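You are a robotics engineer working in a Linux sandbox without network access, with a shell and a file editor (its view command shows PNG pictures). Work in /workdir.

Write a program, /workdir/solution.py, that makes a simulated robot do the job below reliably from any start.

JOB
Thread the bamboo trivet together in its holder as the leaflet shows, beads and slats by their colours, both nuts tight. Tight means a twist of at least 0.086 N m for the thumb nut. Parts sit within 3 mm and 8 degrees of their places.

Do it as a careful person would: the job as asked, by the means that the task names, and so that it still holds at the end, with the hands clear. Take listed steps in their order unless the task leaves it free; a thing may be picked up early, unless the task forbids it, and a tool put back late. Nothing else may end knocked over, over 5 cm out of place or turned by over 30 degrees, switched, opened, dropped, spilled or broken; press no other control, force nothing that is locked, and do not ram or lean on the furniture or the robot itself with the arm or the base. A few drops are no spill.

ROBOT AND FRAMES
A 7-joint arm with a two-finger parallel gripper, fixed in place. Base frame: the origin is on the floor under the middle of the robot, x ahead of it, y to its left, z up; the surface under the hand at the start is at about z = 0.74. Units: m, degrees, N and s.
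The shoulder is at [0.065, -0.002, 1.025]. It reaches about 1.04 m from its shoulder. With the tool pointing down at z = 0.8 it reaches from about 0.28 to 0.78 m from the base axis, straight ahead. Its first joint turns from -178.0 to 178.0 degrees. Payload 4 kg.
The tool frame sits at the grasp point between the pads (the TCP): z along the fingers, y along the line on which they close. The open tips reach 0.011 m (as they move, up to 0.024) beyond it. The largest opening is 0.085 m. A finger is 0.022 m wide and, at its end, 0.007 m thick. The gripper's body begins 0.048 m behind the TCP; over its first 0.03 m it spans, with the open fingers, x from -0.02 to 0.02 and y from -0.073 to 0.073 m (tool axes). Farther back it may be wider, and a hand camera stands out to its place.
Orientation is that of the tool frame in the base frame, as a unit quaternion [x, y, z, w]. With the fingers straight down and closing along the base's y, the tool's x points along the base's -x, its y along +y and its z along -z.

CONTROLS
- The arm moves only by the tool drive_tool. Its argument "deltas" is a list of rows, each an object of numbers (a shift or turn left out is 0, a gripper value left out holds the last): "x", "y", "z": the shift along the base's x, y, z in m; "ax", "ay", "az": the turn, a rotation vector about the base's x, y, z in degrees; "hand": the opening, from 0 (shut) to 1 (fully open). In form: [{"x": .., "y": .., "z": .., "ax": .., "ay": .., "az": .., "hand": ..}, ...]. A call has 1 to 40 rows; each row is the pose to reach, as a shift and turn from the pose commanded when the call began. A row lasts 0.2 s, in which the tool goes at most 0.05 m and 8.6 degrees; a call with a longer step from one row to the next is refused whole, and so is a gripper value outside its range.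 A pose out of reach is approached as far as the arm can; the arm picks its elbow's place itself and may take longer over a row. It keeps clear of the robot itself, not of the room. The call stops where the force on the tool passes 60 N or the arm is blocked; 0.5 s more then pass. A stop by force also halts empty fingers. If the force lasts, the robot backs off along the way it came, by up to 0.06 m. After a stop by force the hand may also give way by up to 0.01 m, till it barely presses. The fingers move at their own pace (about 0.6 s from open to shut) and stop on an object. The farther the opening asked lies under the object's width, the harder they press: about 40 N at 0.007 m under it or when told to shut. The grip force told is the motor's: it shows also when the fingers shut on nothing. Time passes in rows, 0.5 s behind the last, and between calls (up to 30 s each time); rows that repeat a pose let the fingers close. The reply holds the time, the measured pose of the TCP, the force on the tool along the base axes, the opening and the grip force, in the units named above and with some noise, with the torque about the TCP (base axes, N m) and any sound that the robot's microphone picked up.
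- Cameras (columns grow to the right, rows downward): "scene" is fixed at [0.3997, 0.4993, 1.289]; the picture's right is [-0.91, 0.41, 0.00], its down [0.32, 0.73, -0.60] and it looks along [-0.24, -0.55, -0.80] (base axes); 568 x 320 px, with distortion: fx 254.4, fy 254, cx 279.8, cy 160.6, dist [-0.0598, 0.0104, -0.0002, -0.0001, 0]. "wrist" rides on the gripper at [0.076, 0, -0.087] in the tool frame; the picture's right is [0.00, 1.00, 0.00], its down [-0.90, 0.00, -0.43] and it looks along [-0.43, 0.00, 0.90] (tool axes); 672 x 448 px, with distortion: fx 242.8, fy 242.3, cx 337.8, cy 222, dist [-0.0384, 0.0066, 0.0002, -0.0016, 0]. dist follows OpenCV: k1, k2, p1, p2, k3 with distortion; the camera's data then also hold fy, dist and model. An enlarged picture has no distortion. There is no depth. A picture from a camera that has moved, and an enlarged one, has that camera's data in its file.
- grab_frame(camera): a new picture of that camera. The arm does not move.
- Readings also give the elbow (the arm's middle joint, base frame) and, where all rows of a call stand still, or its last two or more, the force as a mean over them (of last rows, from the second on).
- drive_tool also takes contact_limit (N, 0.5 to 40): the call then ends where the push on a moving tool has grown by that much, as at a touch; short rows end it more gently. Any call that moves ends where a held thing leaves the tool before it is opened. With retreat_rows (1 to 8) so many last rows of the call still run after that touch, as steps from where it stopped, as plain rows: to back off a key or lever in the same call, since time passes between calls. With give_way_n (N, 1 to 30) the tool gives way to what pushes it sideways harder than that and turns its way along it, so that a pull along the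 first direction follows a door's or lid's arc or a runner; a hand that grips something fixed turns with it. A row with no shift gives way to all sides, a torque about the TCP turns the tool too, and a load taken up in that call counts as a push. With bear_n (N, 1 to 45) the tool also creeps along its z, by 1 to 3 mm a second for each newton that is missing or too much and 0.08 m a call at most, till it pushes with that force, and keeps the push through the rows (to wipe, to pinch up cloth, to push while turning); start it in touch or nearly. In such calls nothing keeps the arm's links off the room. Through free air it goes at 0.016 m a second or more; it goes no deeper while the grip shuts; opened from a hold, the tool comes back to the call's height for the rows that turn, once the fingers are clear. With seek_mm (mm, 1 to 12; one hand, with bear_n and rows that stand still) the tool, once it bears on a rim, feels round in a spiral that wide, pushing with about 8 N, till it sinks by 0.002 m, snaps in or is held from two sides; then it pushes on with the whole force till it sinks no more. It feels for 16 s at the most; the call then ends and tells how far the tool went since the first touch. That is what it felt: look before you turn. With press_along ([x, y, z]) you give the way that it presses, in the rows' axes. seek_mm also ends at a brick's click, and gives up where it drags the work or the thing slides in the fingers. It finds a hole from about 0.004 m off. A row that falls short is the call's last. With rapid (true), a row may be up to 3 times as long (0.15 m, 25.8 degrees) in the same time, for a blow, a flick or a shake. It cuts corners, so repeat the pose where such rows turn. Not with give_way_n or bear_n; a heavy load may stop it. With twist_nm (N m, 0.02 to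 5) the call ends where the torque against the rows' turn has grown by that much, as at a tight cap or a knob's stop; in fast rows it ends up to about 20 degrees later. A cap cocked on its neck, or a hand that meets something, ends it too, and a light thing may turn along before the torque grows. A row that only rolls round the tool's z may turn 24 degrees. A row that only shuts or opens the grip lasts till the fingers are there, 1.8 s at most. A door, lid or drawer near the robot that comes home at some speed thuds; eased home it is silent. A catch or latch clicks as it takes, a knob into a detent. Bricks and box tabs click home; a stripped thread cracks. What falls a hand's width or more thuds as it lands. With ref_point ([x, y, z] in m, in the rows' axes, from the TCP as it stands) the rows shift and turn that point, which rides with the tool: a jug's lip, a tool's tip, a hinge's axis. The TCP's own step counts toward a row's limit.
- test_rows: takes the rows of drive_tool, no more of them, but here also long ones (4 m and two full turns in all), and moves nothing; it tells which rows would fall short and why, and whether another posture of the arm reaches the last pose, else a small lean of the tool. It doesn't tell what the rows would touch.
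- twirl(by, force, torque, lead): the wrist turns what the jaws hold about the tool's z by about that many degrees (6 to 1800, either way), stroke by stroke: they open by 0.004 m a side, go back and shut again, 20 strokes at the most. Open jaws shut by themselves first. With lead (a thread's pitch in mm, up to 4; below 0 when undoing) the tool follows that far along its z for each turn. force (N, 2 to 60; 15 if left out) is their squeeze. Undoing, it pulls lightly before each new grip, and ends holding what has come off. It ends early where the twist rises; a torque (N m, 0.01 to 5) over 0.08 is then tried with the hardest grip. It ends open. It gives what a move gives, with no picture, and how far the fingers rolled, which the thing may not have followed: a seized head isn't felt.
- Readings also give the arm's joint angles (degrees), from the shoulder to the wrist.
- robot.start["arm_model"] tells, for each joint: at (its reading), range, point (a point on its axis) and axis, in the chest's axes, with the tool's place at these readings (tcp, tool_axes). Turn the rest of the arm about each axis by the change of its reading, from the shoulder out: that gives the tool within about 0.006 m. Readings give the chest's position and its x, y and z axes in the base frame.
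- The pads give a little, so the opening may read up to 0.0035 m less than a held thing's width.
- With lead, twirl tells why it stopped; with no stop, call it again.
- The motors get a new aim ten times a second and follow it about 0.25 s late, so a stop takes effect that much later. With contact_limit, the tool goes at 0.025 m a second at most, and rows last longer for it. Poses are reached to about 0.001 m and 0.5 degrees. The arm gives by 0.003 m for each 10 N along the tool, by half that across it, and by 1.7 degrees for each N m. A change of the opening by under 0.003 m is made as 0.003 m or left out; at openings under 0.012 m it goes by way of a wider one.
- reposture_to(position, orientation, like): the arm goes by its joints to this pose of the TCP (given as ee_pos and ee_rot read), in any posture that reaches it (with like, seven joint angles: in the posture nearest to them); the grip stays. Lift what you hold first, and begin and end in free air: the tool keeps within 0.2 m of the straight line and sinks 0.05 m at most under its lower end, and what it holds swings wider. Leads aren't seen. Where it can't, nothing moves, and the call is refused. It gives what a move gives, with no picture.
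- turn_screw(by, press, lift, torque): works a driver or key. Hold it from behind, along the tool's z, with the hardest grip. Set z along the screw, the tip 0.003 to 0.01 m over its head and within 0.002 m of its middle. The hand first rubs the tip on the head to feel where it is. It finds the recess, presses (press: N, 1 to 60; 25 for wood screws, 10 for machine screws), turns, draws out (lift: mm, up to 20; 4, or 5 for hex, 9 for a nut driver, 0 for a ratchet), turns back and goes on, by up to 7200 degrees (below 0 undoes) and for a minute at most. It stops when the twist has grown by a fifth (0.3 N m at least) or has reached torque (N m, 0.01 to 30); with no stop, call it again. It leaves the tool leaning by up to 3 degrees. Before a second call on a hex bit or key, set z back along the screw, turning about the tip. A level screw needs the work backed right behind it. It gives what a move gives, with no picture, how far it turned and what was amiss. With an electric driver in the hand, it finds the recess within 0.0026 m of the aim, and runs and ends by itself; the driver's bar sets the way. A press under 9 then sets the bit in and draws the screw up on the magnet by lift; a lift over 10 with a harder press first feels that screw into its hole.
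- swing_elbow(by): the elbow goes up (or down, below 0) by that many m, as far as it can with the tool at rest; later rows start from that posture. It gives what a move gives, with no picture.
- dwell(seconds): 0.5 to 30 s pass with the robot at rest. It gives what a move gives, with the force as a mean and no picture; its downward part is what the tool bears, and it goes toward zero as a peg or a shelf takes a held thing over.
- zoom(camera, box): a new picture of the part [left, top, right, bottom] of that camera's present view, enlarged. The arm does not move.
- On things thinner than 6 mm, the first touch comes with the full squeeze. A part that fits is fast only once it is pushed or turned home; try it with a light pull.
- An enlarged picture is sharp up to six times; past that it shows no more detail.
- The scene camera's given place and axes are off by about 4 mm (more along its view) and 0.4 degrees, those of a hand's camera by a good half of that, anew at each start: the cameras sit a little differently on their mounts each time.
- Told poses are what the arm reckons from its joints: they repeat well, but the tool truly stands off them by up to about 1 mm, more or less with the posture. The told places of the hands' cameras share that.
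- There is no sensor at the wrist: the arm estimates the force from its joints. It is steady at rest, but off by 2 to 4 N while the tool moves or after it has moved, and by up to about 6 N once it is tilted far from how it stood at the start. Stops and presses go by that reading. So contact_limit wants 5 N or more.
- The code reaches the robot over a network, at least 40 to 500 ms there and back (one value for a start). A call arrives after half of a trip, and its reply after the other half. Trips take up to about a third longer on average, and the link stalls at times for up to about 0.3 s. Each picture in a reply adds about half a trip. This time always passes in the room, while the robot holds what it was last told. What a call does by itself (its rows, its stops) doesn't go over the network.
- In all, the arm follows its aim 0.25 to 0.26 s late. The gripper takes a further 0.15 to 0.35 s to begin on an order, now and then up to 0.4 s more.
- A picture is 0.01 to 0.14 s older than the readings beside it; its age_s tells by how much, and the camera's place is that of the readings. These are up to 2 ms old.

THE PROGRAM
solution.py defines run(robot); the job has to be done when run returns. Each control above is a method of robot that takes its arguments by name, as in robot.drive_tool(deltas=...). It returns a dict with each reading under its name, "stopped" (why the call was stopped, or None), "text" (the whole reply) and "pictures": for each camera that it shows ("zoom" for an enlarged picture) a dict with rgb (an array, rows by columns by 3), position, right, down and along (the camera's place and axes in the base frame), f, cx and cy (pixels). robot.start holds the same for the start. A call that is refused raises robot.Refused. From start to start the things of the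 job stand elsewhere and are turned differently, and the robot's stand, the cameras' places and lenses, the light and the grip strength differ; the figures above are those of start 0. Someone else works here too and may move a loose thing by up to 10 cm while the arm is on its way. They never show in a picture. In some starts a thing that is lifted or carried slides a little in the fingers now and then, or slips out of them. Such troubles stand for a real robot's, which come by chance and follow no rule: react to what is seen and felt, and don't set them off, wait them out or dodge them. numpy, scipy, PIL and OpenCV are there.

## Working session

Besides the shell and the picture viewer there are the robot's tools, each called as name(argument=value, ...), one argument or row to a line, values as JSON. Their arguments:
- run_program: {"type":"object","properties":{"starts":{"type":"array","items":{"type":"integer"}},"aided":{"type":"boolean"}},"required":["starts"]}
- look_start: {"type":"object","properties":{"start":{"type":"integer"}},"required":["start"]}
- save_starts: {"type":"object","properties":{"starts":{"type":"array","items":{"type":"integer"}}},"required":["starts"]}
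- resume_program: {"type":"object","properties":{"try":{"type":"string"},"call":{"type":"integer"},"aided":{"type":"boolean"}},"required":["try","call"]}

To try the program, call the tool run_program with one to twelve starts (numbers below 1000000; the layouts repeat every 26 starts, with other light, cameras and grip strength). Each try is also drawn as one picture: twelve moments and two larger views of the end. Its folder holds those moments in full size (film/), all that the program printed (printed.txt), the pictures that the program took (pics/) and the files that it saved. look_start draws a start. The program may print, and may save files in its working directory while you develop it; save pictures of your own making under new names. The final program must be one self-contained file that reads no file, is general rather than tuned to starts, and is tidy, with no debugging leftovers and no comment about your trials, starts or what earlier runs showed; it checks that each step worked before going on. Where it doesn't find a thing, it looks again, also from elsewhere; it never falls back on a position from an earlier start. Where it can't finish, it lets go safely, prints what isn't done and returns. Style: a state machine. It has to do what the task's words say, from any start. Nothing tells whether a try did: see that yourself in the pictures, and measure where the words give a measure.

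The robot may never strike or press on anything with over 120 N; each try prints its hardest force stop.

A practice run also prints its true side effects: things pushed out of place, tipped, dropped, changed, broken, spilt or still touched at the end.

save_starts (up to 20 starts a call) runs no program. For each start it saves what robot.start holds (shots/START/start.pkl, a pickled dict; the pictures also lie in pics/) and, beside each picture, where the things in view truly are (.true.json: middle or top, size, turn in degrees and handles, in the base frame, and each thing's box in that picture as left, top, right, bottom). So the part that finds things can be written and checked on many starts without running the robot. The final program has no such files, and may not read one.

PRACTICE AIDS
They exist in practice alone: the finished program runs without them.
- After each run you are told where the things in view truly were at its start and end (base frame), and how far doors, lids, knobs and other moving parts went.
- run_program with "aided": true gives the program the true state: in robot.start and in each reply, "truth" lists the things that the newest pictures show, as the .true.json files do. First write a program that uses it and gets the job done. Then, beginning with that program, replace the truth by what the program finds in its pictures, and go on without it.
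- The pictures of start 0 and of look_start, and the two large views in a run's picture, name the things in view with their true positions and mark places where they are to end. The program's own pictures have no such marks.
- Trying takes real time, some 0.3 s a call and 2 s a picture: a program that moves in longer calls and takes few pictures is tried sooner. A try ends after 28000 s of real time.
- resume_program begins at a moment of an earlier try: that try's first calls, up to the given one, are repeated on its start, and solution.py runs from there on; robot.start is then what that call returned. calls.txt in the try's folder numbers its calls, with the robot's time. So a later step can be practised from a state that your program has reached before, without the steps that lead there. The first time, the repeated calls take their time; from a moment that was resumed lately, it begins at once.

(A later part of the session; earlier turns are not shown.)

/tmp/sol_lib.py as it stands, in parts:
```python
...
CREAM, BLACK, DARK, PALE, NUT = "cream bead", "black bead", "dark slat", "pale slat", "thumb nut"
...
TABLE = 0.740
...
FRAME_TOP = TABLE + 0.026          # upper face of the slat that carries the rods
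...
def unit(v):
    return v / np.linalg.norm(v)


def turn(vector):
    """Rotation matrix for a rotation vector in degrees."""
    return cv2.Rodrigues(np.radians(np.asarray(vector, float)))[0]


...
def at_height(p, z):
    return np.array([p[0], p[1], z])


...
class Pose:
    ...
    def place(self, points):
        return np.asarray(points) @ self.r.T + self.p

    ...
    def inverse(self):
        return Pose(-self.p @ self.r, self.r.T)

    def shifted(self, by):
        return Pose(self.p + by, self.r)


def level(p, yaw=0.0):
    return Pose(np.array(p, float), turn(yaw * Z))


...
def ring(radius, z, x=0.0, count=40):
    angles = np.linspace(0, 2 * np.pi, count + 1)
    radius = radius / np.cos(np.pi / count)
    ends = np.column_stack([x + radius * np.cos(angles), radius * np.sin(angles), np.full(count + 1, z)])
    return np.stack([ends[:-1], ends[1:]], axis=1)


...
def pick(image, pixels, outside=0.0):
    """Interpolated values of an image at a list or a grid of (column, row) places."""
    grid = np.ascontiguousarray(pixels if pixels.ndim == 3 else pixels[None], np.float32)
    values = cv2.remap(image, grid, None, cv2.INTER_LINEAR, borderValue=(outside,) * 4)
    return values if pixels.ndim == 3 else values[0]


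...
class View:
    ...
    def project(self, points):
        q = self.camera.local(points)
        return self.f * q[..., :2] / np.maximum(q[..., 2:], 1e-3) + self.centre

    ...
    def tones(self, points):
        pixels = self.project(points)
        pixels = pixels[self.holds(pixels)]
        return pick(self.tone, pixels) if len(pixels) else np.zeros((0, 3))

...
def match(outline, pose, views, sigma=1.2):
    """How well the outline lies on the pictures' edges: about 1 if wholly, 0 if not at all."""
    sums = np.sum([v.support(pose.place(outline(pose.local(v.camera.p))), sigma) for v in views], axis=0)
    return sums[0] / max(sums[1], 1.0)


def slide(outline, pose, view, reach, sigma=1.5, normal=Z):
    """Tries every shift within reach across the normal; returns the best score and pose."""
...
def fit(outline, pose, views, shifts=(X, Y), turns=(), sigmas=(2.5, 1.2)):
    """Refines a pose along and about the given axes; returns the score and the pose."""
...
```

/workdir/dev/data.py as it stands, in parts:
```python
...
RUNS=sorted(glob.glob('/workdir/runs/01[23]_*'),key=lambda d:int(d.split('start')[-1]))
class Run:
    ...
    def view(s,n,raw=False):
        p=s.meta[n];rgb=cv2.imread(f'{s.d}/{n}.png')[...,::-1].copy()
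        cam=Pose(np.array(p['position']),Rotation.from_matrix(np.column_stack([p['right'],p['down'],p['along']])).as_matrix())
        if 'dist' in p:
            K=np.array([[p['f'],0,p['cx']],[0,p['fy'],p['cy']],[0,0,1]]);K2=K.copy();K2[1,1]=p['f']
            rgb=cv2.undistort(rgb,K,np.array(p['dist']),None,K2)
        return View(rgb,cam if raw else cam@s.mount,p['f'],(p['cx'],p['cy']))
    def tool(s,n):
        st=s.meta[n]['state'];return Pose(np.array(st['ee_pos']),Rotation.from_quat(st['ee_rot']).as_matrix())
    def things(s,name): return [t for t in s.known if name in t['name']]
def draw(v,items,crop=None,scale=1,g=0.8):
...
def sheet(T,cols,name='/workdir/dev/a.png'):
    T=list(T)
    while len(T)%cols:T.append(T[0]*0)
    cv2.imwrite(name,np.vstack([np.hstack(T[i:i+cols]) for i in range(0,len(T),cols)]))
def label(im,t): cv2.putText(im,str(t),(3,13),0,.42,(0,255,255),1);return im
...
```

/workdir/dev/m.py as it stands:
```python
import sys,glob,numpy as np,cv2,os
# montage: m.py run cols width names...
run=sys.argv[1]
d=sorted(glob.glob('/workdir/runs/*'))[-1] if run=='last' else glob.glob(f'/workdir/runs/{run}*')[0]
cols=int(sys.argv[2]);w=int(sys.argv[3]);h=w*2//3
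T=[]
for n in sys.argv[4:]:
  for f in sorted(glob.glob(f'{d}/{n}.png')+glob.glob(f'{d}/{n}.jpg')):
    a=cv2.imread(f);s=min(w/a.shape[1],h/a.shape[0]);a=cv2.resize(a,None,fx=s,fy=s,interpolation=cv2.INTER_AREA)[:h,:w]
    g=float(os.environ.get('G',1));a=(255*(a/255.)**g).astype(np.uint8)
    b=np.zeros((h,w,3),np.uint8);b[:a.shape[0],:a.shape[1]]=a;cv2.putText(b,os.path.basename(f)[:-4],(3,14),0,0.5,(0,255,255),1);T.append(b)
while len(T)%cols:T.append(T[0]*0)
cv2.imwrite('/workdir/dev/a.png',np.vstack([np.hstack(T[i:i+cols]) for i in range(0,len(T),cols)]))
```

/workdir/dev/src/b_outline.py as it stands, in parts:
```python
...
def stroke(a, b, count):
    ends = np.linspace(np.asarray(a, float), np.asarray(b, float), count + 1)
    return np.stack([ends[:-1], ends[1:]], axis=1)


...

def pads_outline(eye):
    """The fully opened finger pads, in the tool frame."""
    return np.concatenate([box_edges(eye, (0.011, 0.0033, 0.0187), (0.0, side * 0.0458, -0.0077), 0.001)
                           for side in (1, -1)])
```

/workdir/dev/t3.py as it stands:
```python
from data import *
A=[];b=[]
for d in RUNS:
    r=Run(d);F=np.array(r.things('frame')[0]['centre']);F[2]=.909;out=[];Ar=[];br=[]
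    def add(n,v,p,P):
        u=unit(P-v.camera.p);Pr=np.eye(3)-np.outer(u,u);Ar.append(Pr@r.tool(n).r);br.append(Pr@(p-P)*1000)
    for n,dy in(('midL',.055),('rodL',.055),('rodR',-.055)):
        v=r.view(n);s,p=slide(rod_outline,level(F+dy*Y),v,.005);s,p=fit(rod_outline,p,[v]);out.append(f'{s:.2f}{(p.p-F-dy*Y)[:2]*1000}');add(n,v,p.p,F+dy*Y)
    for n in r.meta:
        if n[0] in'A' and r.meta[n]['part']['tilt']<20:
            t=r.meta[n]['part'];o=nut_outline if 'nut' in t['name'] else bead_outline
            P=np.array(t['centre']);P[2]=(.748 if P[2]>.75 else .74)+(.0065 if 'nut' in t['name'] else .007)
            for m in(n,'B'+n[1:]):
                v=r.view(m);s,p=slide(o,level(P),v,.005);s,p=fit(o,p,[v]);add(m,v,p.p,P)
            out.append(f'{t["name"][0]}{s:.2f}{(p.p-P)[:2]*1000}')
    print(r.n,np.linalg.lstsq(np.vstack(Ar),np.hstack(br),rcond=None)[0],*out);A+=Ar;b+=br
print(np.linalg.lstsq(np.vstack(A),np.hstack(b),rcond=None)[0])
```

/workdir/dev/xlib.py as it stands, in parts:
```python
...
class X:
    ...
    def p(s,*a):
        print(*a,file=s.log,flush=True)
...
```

```bash
cd /workdir; cut -c1-300 $(ls -d runs/* | tail -1)/log.txt | grep -v '^     \[\]'
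```

```text
repo 189.6 [0.5405, -0.2297, 0.99] err [0.5 0.3 0. ] [-0.11  0.04 -0.13] F [-0.8, 2.2, 0.5] w 0.0227 0.1 q [-29, 33, -6, 71, 3, 75, 162]  
hand 0 194.2 [0.5396, -0.2302, 0.9282]  F [0.56, 1.69, 0.45] w 0.0144 29.7 q [-29, 36, -6, 78, 4, 65, 162]  
s 139.9 [-0.08, 0.09, 0.05] [0.56, 1.49, 0.43] [0.54, -0.23, 0.909] -25.0 -90.0 {'size': [0.015, 0.015, 0.013], 'tilt': 0, 'foot_top_z': [0.902, 0.915]}
0 49.9 [-0.09, 0.12, -0.06] [0.03, 1.07, 0.39] [0.54, -0.23, 0.909] -115.0 -90.0 
-90 -40.0 [0.02, 0.05, -0.15] [0.3, 0.88, -0.1] [0.54, -0.23, 0.909] 155.0 -90.0 
-170 -120.0 [-0.09, 0.1, 0.06] [0.16, 1.76, -0.19] [0.54, -0.23, 0.908] 75.0 -90.0 
-185 -135.0 [0.11, 0.3, 0.01] [0.57, 1.1, 0.94] [0.54, -0.23, 0.908] 60.0 -90.0 
-195 -145.1 [0.01, 0.14, 0.06] [0.76, 0.89, 0.05] [0.54, -0.23, 0.908] 50.0 -90.0 
-200 -150.0 [-0.18, 0.28, -0.05] [0.75, 0.87, 0.01] [0.54, -0.23, 0.908] 45.0 -90.0 
-205 -155.0 [-0.21, 0.19, 0.12] [1.25, 1.25, -0.46] [0.54, -0.23, 0.908] 40.0 -90.0 
-210 -159.9 [-0.16, 0.12, 0.06] [0.67, 0.96, -0.8] [0.539, -0.23, 0.908] 35.0 -90.0 
-214 -163.9 [-0.02, 0.14, -0.02] [1.17, 0.63, -0.7] [0.54, -0.23, 0.908] 31.0 -90.0 
-218 -167.7 [-0.17, 0.35, 0.03] [2.26, 1.22, -0.38] [0.54, -0.23, 0.908] 27.0 -90.0 
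-222 -171.9 [-0.03, 0.23, 0.14] [0.95, 0.23, -0.05] [0.54, -0.23, 0.908] 23.0 -90.0 
-225 -174.7 [-0.05, 0.25, 0.17] [1.52, 0.81, 0.76] [0.54, -0.23, 0.908] 21.0 -90.0 
-228 -177.7 [-0.1, 0.2, 0.1] [1.26, 0.99, 0.59] [0.54, -0.23, 0.908] 18.0 -90.0 
-231 179.2 [0.01, 0.04, 0.19] [0.26, 0.93, 0.28] [0.54, -0.23, 0.908] 17.0 -90.0 
-234 176.2 [-0.14, 0.32, 0.25] [1.33, 1.73, -0.24] [0.54, -0.23, 0.908] 17.0 -90.0 
-238 172.4 [-0.16, 0.22, 0.21] [0.51, 1.28, -0.67] [0.54, -0.23, 0.908] 17.0 -90.0 
hand 0.3 265.0 [0.5397, -0.2304, 0.9275]  F [0.81, 1.28, -0.74] w 0.026 0.0 q [9, 51, 72, 80, -49, 82, -125]  
repo 277.0 [0.5404, -0.23, 0.9899] err [ 0.4  0.  -0.1] [ 0.06 -0.22  0.02] F [0.6, 0.6, 0.5] w 0.026 0.1 q [-25, 32, 0, 71, 0, 75, 55]  
twirl0.13 291.2 [0.5401, -0.2297, 0.9273]  F [0.66, -0.11, 0.14] w 0.0227 0.0 q [-25, 35, 0, 78, 0, 65, 53] the twist at the wrist rose to the torque asked for ['fingers rolled: 2.0', 'strokes: 2', 'stopped: the twist at the wrist rose to the torque asked for']
0.13 27.5 [0.08, 0.27, 0.04] [0.68, -0.2, 0.19] [0.54, -0.23, 0.908] 18.0 -90.0 
twirl0.2 308.8 [0.5404, -0.2299, 0.9273]  F [1.05, 1.24, 1.04] w 0.0227 0.3 q [-17, 35, 14, 79, -9, 65, 0] the twist at the wrist rose to the torque asked for ['fingers rolled: 49.0', 'strokes: 2', 'stopped: the twist at the wrist rose to the torque asked for']
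0.2 -33.0 [-0.12, 0.23, 0.07] [1.03, 1.22, 1.0] [0.54, -0.23, 0.908] 18.0 -90.0 
twirl0.3 320.0 [0.5399, -0.2299, 0.9274]  F [0.94, 0.96, 1.11] w 0.0227 0.1 q [-6, 38, 33, 79, -22, 68, -79]  ['fingers rolled: 90.0', 'strokes: 2']
0.3 -122.6 [-0.27, 0.08, 0.0] [0.84, 1.08, 1.14] [0.54, -0.23, 0.908] 18.0 -90.0 
twirl0.5 330.8 [0.5402, -0.2298, 0.9275]  F [-0.3, 0.33, 0.1] w 0.0227 0.1 q [2, 43, 53, 80, -35, 73, -160]  ['fingers rolled: 90.0', 'strokes: 2']
0.5 147.4 [0.1, -0.01, 0.12] [-0.32, 0.39, 0.1] [0.54, -0.23, 0.908] 18.0 -90.0 
```

```bash
cd /workdir/dev
python3 - <<'EOF'
import re
s=open('src/b_outline.py').read()
i=s.index('def pads_outline')
s=s[:i]+'''def pads_outline(_eye):
    """The edges of the fully opened finger pads that the wrist camera sees, in the tool frame."""
    near, far, tip, rear = 0.0115, -0.0105, 0.0071, -0.0272
    edges = []
    for inner, strip, outer in np.outer((1, -1), (0.04255, 0.04404, 0.04904)):
        edges += 3 * [stroke((near, strip, tip), (near, outer, tip), 8)]
        edges += [stroke((near, strip, rear), (near, outer, rear), 8)]
        edges += [stroke((x, y, rear), (x, y, tip - 0.003), 20) for x, y in ((near, outer), (near, strip), (far, inner))]
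    return np.concatenate(edges)


'''
open('src/b_outline.py','w').write(s)
EOF
cat > t2.py <<'EOF'
from data import *
import time
def cal(v,t):
    ahead=v.camera.r[:,2];sight=unit(t.p-v.camera.p)
    G=sorted((slide(pads_outline,t.shifted(d*sight),v,0.009,2.0,ahead) for d in np.arange(-.010,.0101,.001)),key=lambda g:-g[0])
    return max((fit(pads_outline,p,[v],np.eye(3),[sight],(2.0,1.2)) for s,p in G[:3]),key=lambda g:g[0])
M={};T=[];E=[]
for d in RUNS:
    r=Run(d)
    for n in r.meta:
        if n.startswith('fing'):
            v,t=r.view(n,True),r.tool(n);t0=time.time();s,p=cal(v,t);m=v.camera.inverse()@t@p.inverse()@v.camera
            e=t.r.T@v.camera.r@m.p*1000;E.append(e)
            print(r.n,n,round(s,2),e,Rotation.from_matrix(m.r).as_rotvec(degrees=True),round(time.time()-t0,1),end='\n' if r.n in M else ' | ')
            if r.n not in M: T.append(cv2.resize(draw(v,[(pads_outline,p)]),None,fx=.6,fy=.6))
            M[r.n]=(m.p,m.r)
print(np.mean(E,0),np.std(E,0))
pickle.dump(M,open('mounts.pkl','wb'))
EOF
python3 t2.py; python3 t3.py | cut -c1-200
```

```text
0 fing0 0.92 [1.05 1.3  2.13] [ 0.   -0.03 -0.1 ] 0.4 | 0 fing3 0.92 [0.51 1.42 1.67] [-0.    0.01  0.04] 0.3
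2 fing0 0.93 [-3.8  -2.65  2.3 ] [-0.    0.02  0.08] 0.3 | 2 fing3 0.98 [-4.02 -2.36  2.24] [-0.    0.02  0.08] 0.3
3 fing1 1.04 [ 0.77  1.91 -3.44] [-0.    0.03  0.12] 0.3 | 3 fing2 1.04 [ 0.6  2.4 -3.3] [-0.   -0.02 -0.06] 0.3
6 fing0 0.9 [-3.92 -1.25  2.96] [-0.    0.05  0.18] 0.3 | 6 fing3 0.93 [-4.2  -1.11  2.9 ] [0.   0.05 0.19] 0.3
7 fing1 1.05 [0.7  1.15 0.51] [ 0.   -0.05 -0.21] 0.3 | 7 fing2 1.06 [0.8  1.45 0.03] [ 0.   -0.05 -0.2 ] 0.4
8 fing1 1.0 [-0.7   0.01  1.39] [-0.   -0.01 -0.04] 0.4 | 8 fing2 0.96 [-1.07  0.17  0.74] [-0.   -0.02 -0.08] 0.3
11 fing1 1.02 [0.24 2.58 0.21] [0.   0.06 0.21] 0.3 | 11 fing2 1.0 [0.36 2.94 0.06] [0.   0.05 0.19] 0.3
12 fing0 1.0 [-1.89  1.43  0.15] [0.   0.01 0.03] 0.4 | 12 fing3 1.02 [-1.62  1.96  0.69] [0.   0.03 0.1 ] 0.4
13 fing1 1.0 [-0.84  0.64 -0.5 ] [-0.    0.04  0.14] 0.4 | 13 fing2 0.98 [-1.22  0.77 -0.6 ] [-0.    0.03  0.12] 0.3
14 fing1 1.06 [-1.33  0.69  2.06] [ 0.   -0.05 -0.17] 0.3 | 14 fing2 0.99 [-1.77  0.66  1.33] [ 0.   -0.07 -0.23] 0.3
16 fing1 1.06 [0.35 1.86 0.77] [-0.   -0.04 -0.15] 0.4 | 16 fing2 1.0 [-0.22  2.02  0.17] [-0.   -0.05 -0.17] 0.4
17 fing1 1.03 [ 2.21  1.71 -1.28] [-0.   -0.03 -0.1 ] 0.3 | 17 fing2 1.02 [ 1.82  1.9  -1.68] [-0.   -0.02 -0.09] 0.4
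18 fing1 1.0 [0.9  2.06 0.88] [0.   0.07 0.26] 0.3 | 18 fing2 0.98 [ 1.11  2.17 -0.17] [0.   0.07 0.25] 0.4
20 fing1 1.04 [-0.96  0.36  4.6 ] [ 0.   -0.03 -0.12] 0.3 | 20 fing2 1.02 [-1.66  0.78  3.6 ] [ 0.   -0.05 -0.17] 0.3
23 fing1 1.02 [ 3.71  0.27 -7.16] [0.   0.03 0.1 ] 0.3 | 23 fing2 0.99 [ 1.97  0.48 -6.41] [0.   0.04 0.15] 0.3
24 fing1 0.99 [ 0.87  0.52 -2.03] [ 0.   -0.01 -0.02] 0.3 | 24 fing2 0.94 [ 0.43  0.43 -2.03] [ 0.   -0.02 -0.09] 0.4
[-0.34  0.9   0.09] [1.86 1.3  2.55]
0 [-1.66 -0.72  0.66] 0.94[0.76 2.06] 0.73[-0.05  0.84] 0.70[0.22 0.83] c0.70[-1.2   0.71] b0.79[-1.17 -0.25] t0.80[-1.21 -0.35]
2 [ 0.24 -0.75  0.74] 0.95[1.8  0.34] 0.77[ 0.9 -0.3] 0.80[ 1.23 -0.03] c0.94[0.21 0.78] b0.87[0.24 0.6 ] t0.92[1.01 0.83]
3 [ 0.08  0.17 -0.  ] 0.93[0.58 1.39] 0.77[ 0.31 -0.36] 0.80[ 0.29 -0.12] c0.97[ 0.14 -0.55] b0.86[ 0.16 -0.51]
6 [0.11 0.36 0.41] 0.96[0.5  1.26] 0.70[ 0.3  -0.62] 0.70[ 0.24 -0.31] c0.90[-0.04 -0.9 ] b0.83[ 1.19 -0.36]
7 [ 0.55  0.3  -0.19] 0.94[-0.82 -1.23] 0.75[ 0.54 -0.42] 0.74[ 0.36 -0.84] c0.90[ 0.05 -0.13] b0.82[0.16 0.  ] t0.97[ 0.02 -0.4 ]
8 [-1.03  0.16  0.23] 0.95[-1.05  1.63] 0.78[-0.34  0.07] 0.79[-0.49  0.07] c0.90[-0.33 -0.08] b0.91[-1.06 -0.33]
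11 [-0.38  0.44  0.14] 0.95[-1.34  2.16] 0.77[ 0.04 -0.25] 0.79[-0.12 -0.05] c0.94[-0.02 -0.29] b0.87[ 0.43 -0.3 ] t0.91[-0.06 -0.26]
12 [0.93 0.06 0.1 ] 0.96[-0.69  0.62] 0.77[ 1.15 -0.2 ] 0.80[ 0.94 -0.25] c1.00[1.   0.17] b0.93[0.88 1.12]
13 [ 0.49  0.07 -0.53] 0.94[-0.78 -0.25] 0.73[0.21 0.01] 0.72[ 0.06 -0.44] c0.92[0.43 0.37] b0.83[-0.23 -0.24] t0.89[-0.34  0.24]
14 [ 0.62  0.15 -0.61] 0.93[ 1.01 -0.52] 0.79[ 0.65 -0.32] 0.80[ 0.45 -0.39] c0.91[-0.27 -0.94] b0.92[ 0.58 -0.16]
16 [ 0.81  0.75 -1.08] 0.93[-1.27  1.29] 0.80[-0.   -0.42] 0.79[-0.32 -0.5 ] c1.00[ 0.59 -0.44] b0.83[ 0.81 -0.23] t0.91[ 0.71 -0.78]
17 [ 1.1   1.28 -0.9 ] 0.96[-1.9  -1.05] 0.76[-0.01 -1.38] 0.75[-0.27 -1.63] c0.95[ 0.7  -0.91] b0.81[ 0.59 -0.94] t0.95[ 0.93 -0.99]
18 [-0.17  0.2  -0.11] 0.93[-0.97  3.04] 0.69[-0.32  0.25] 0.65[-0.15  0.39] c0.91[ 0.08 -0.06] b0.35[ 0.61 -0.77] t0.42[ 0.11 -0.31]
20 [ 0.58  0.45 -0.46] 0.92[-0.01 -0.17] 0.75[ 0.39 -0.69] 0.74[ 0.37 -0.42] c0.93[ 0.45 -0.92] b0.97[-0.25 -0.32]
23 [-1.54  0.63  1.7 ] 0.97[0.7  2.21] 0.73[-0.27 -0.32] 0.73[-0.22 -0.06] c0.83[ 0.22 -1.08] b0.85[-0.12 -0.67] t0.89[ 0.4  -0.96]
24 [-0.08 -0.5   1.96] 0.94[0.89 0.39] 0.73[0.57 0.16] 0.75[0.65 0.35] c0.05[3.63 1.43] b0.83[0.28 0.81] t0.80[0.83 0.53]
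[0.   0.19 0.2 ]
```

```bash
cd /workdir/dev; cat > t4.py <<'EOF'
from data import *
T=[]
for d in RUNS:
    r=Run(d);im=np.hstack([cv2.imread(f'{d}/s1.png')[30:300,130:480],cv2.imread(f'{d}/s2.png')[30:300,130:500]]);T.append(label(cv2.resize(im,None,fx=.66,fy=.66,interpolation=cv2.INTER_AREA),r.n))
sheet(T,4)
EOF
python3 t4.py
```

```text
(no output)
```

View /workdir/dev/a.png

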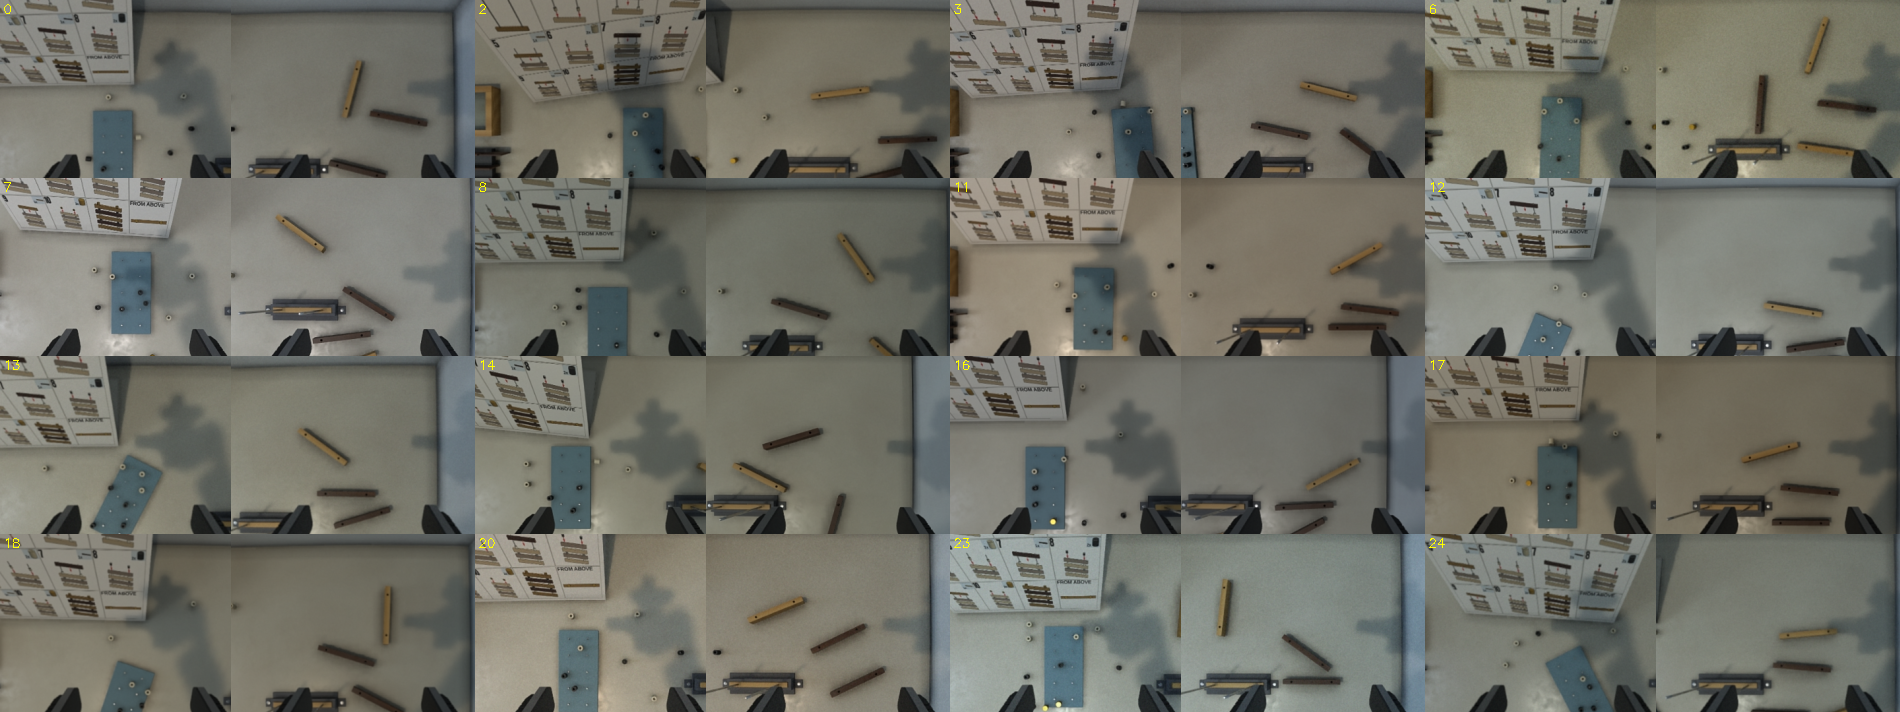

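```bash
cd /workdir; G=0.8 python3 dev/m.py 013_start17 4 470 s1t0 s1t1 s2t0 s2t1 s1t2 s1t3 s2t2 s2t3 s0t0 s0t1 s3t0 s3t1 s0t2 s0t3 s3t2 s3t3
```

```text
(no output)
```

View /workdir/dev/a.png

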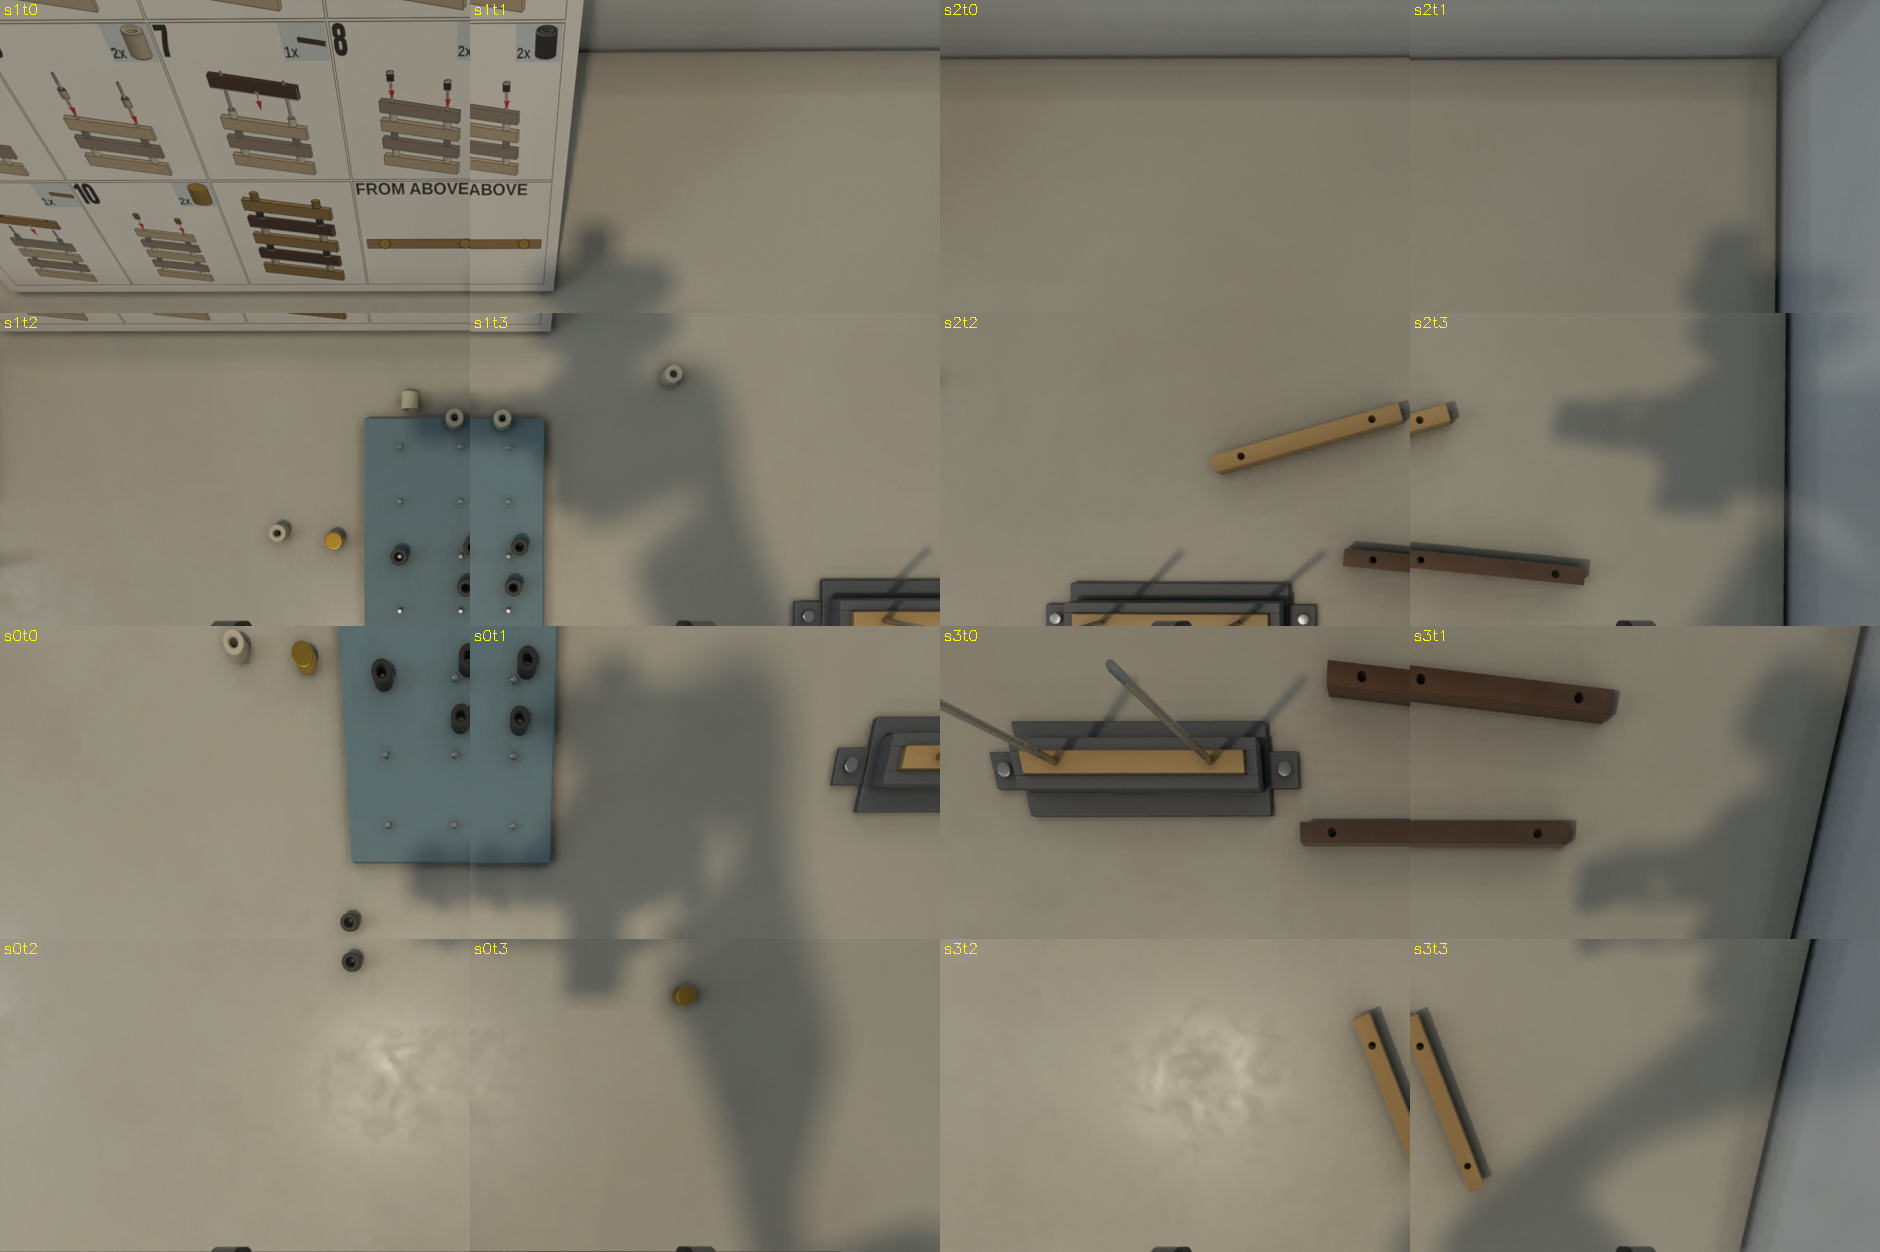

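```bash
cd /workdir/dev; cat > t5.py <<'EOF'
from data import *
from collections import defaultdict
D=defaultdict(list)
for d in RUNS:
    r=Run(d);V=[r.view(n) for n in r.meta if n[0]=='s' and 't' in n]
    for v in V:
        ref=np.median(v.tone[::4,::4].reshape(-1,3),0);D['ref'].append(ref)
        for t in r.known:
            c=np.array(t['centre']);P=level(c,t['yaw']);n=t['name']
            if 'slat' in n: pts=P.place([(x,0,.01) for x in np.linspace(-.045,.045,20)])
            elif n=='trivet frame':
                P=level(at_height(c,FRAME_TOP),t['yaw']);pts=P.place([(x,0,0) for x in np.linspace(-.045,.045,20)])
                q=v.tones(P.place([(x,y,-.005) for x in np.linspace(-.07,.07,10) for y in(-.016,.016)]))
                if len(q)>15:D['holder'].append(np.median(q,0)-ref)
            elif n=='bead board': pts=P.place([(x,y,.001) for x in np.linspace(-.04,.04,5) for y in np.linspace(-.1,.1,9)])
            elif n in(CREAM,BLACK,NUT):
                pts=c+ring(.0053,.007).mean(1)
                if t['tilt']>20: n+=' lying';pts=c+ring(.003,0.004).mean(1)
            else: continue
            q=v.tones(pts)
            if len(q)>15: D[n].append(np.median(q,0)-ref)
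for k,a in sorted(D.items()):
    print(k,len(a),*np.percentile(a,[0,5,50,95,100],axis=0).T)
print({t['name']:(t['size'],t['centre'],t['yaw']) for t in r.known})
EOF
python3 t5.py
```

```text
bead board 40 [-0.5  -0.46 -0.32 -0.12 -0.03] [-0.24 -0.23 -0.21 -0.19 -0.17] [-0.19 -0.16 -0.14 -0.12 -0.1 ]
black bead 107 [-1.29 -1.14 -0.94 -0.69 -0.57] [-0.15 -0.07 -0.01  0.01  0.02] [-0.12 -0.1  -0.06 -0.03 -0.02]
black bead lying 3 [-1.02 -1.02 -1.01 -0.97 -0.96] [-0.01 -0.01 -0.01 -0.01 -0.01] [-0.06 -0.06 -0.05 -0.04 -0.04]
cream bead 91 [-0.45 -0.21  0.06  0.26  0.39] [-0.04 -0.02  0.02  0.04  0.06] [-0.02  0.    0.05  0.07  0.1 ]
cream bead lying 7 [-0.11 -0.08  0.05  0.24  0.29] [-0.02 -0.01  0.02  0.05  0.06] [0.   0.01 0.06 0.09 0.09]
dark slat 42 [-0.9  -0.84 -0.75 -0.62 -0.6 ] [0.12 0.13 0.18 0.21 0.22] [0.   0.03 0.05 0.08 0.09]
holder 18 [-0.88 -0.79 -0.69 -0.48 -0.46] [-0.05 -0.05 -0.05 -0.03 -0.02] [-0.13 -0.13 -0.11 -0.1  -0.09]
pale slat 36 [-0.47 -0.4  -0.21 -0.07 -0.02] [0.16 0.16 0.18 0.23 0.23] [0.24 0.26 0.32 0.37 0.39]
ref 256 [4.56 4.71 4.91 5.14 5.26] [-0.09 -0.06  0.01  0.05  0.07] [-0.03  0.03  0.08  0.14  0.15]
thumb nut 40 [-0.89 -0.84 -0.43  0.19  0.23] [0.06 0.09 0.17 0.22 0.23] [0.52 0.57 0.69 0.82 0.84]
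thumb nut lying 9 [-0.87 -0.84 -0.59 -0.29 -0.27] [0.17 0.17 0.19 0.21 0.21] [0.7  0.7  0.72 0.79 0.82]
trivet frame 28 [-0.19 -0.19 -0.14 -0.08 -0.07] [0.14 0.14 0.16 0.17 0.18] [0.24 0.24 0.29 0.33 0.35]
{'cream bead': ([0.014, 0.014, 0.014], [0.704, 0.264, 0.747], 124.0), 'dark slat': ([0.158, 0.014, 0.02], [0.638, -0.424, 0.75], -95.0), 'black bead': ([0.014, 0.014, 0.014], [0.732, 0.205, 0.747], -35.0), 'pale slat': ([0.158, 0.014, 0.02], [0.731, -0.441, 0.75], 95.0), 'thumb nut': ([0.015, 0.015, 0.013], [0.499, -0.005, 0.754], 16.0), 'bead board': ([0.11, 0.23, 0.014], [0.571, 0.085, 0.747], -63.0), 'leaflet': ([0.42, 0.193, 0.265], [0.873, 0.195, 0.873], -94.0), 'trivet frame': ([0.158, 0.014, 0.163], [0.59, -0.225, 0.827], -90.0)}
```

```bash
cd /workdir/dev; cat > t6.py <<'EOF'
from data import *
R=[Run(d) for d in RUNS];D=[(r,r.view('leafw'),r.view('s1'),r.things('leaflet')[0]) for r in R if r.things('leaflet')]
def frame(t,q):
    P=level(at_height(t['centre'],TABLE),t['yaw']+90);return P@Pose(np.array([q[0],0,0]),turn(q[1]*Y))
def out(q):
    w,h=q[2],q[3]
    return lambda e:np.concatenate([stroke((0,-w,h),(0,w,h),20),stroke((0,-w,.002),(0,w,.002),20),stroke((0,w,0),(0,w,h),20),stroke((0,-w,0),(0,-w,h),20)])
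q=np.array([-.097,27,.21,.297]);sc=np.array([.003,1,.003,.003])
for sg in(5,2.5,1.2):
    b=optimize.minimize(lambda u:-np.mean([match(out(q+u*sc),frame(t,q+u*sc),[v,w],sg) for r,v,w,t in D]),np.zeros(4),method='Nelder-Mead',options=dict(initial_simplex=np.vstack([np.zeros(4),np.eye(4)]),xatol=.05,fatol=1e-3));q=q+b.x*sc;print(q*1000,b.fun)
T=[]
for r,v,w,t in D[:4]:
    yy,zz=np.meshgrid(np.arange(.25,-.25,-.001),np.arange(.33,-.02,-.001));P=frame(t,q).place(np.dstack([0*yy,yy,zz]))
    T.append(pick(v.rgb,v.project(P))[...,::-1].copy())
a=cv2.imread('/workdir/runs/015_start9/film/'+sorted(os.listdir('/workdir/runs/015_start9/film'))[-1]);print(a.shape,sorted(os.listdir('/workdir/runs/015_start9/film')))
sheet(T,2)
EOF
python3 t6.py
```

```text
[  -91.45 27548.1    210.28   304.34] -0.5275145343571563
[  -94.95 28561.44   209.96   305.52] -0.756981811753875
[  -95.36 28900.04   210.06   305.45] -0.781504599937185
(400, 640, 3) ['00_0s.png', '01_14s.png', '02_21s.png', '03_34s.png', '04_169s.png', '05_190s.png', '06_212s.png', '07_224s.png', '08_250s.png', '09_280s.png', '10_309s.png', '11_333s.png']
```

View /workdir/dev/a.png

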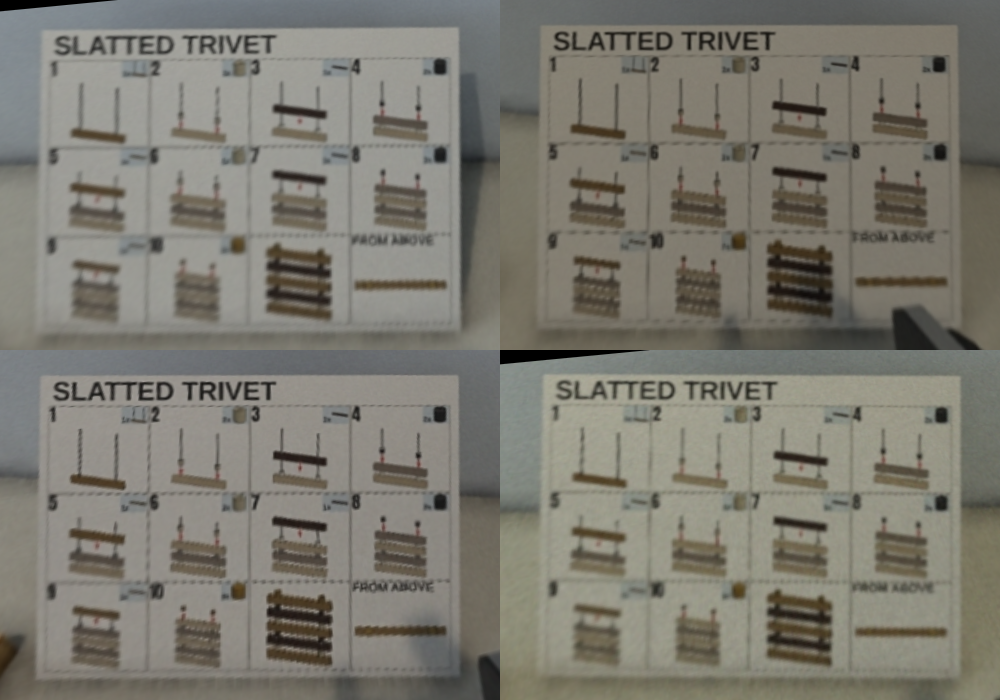

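View /workdir/runs/015_start9/film.png

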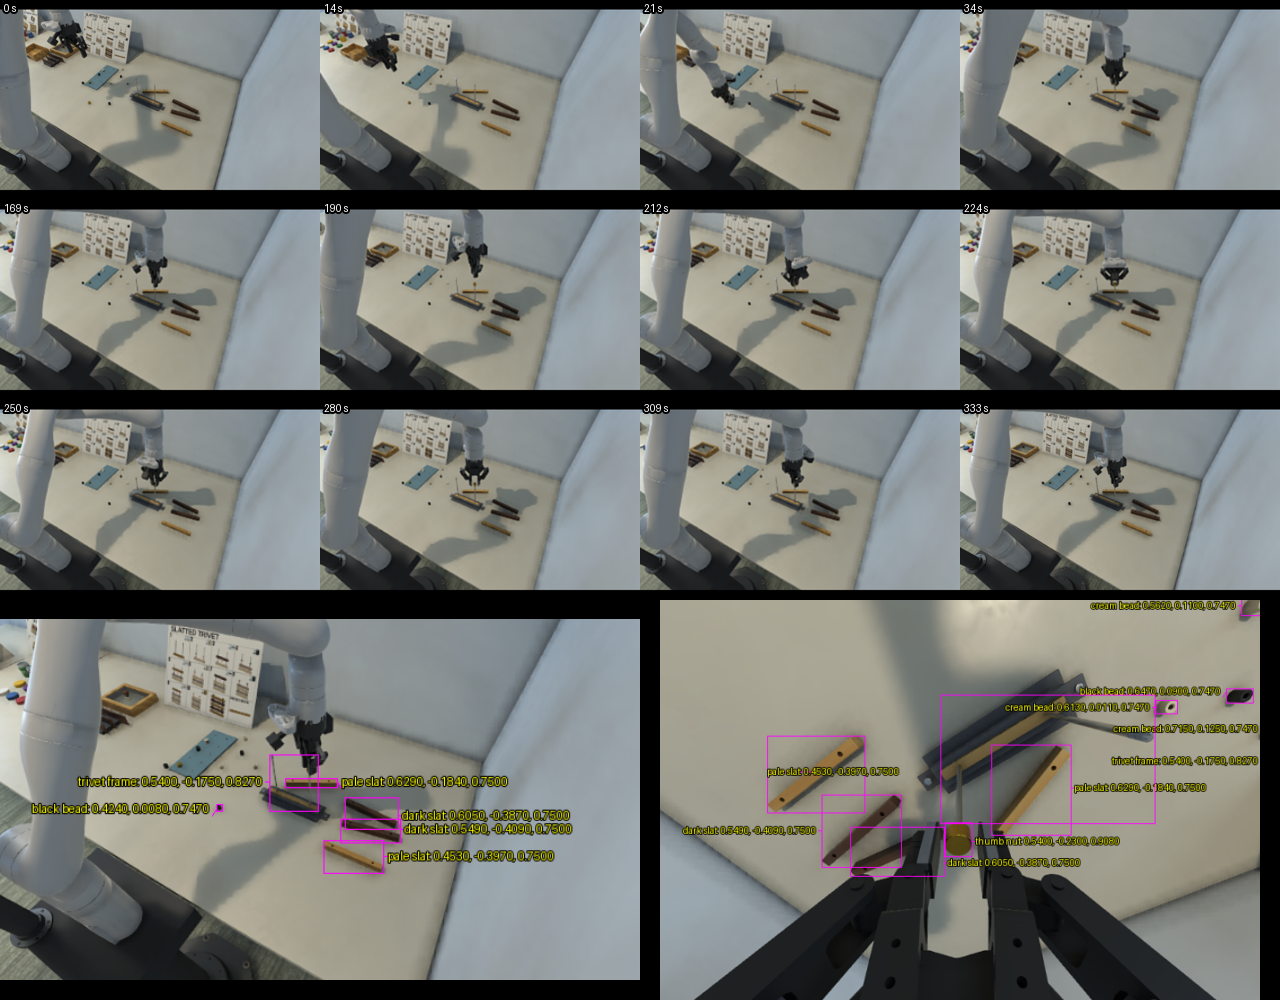

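```bash
cd /workdir/dev; python3 - <<'EOF'
import cv2,numpy as np
d='/workdir/runs/015_start9/film/'
T=[cv2.resize(cv2.imread(d+n)[80:230,235:385],None,fx=2.6,fy=2.6,interpolation=cv2.INTER_CUBIC) for n in('07_224s.png','05_190s.png','11_333s.png','08_250s.png')]
cv2.imwrite('a.png',(255*(np.hstack(T)/255.)**.7).astype(np.uint8))
EOF
```

```text
(no output)
```

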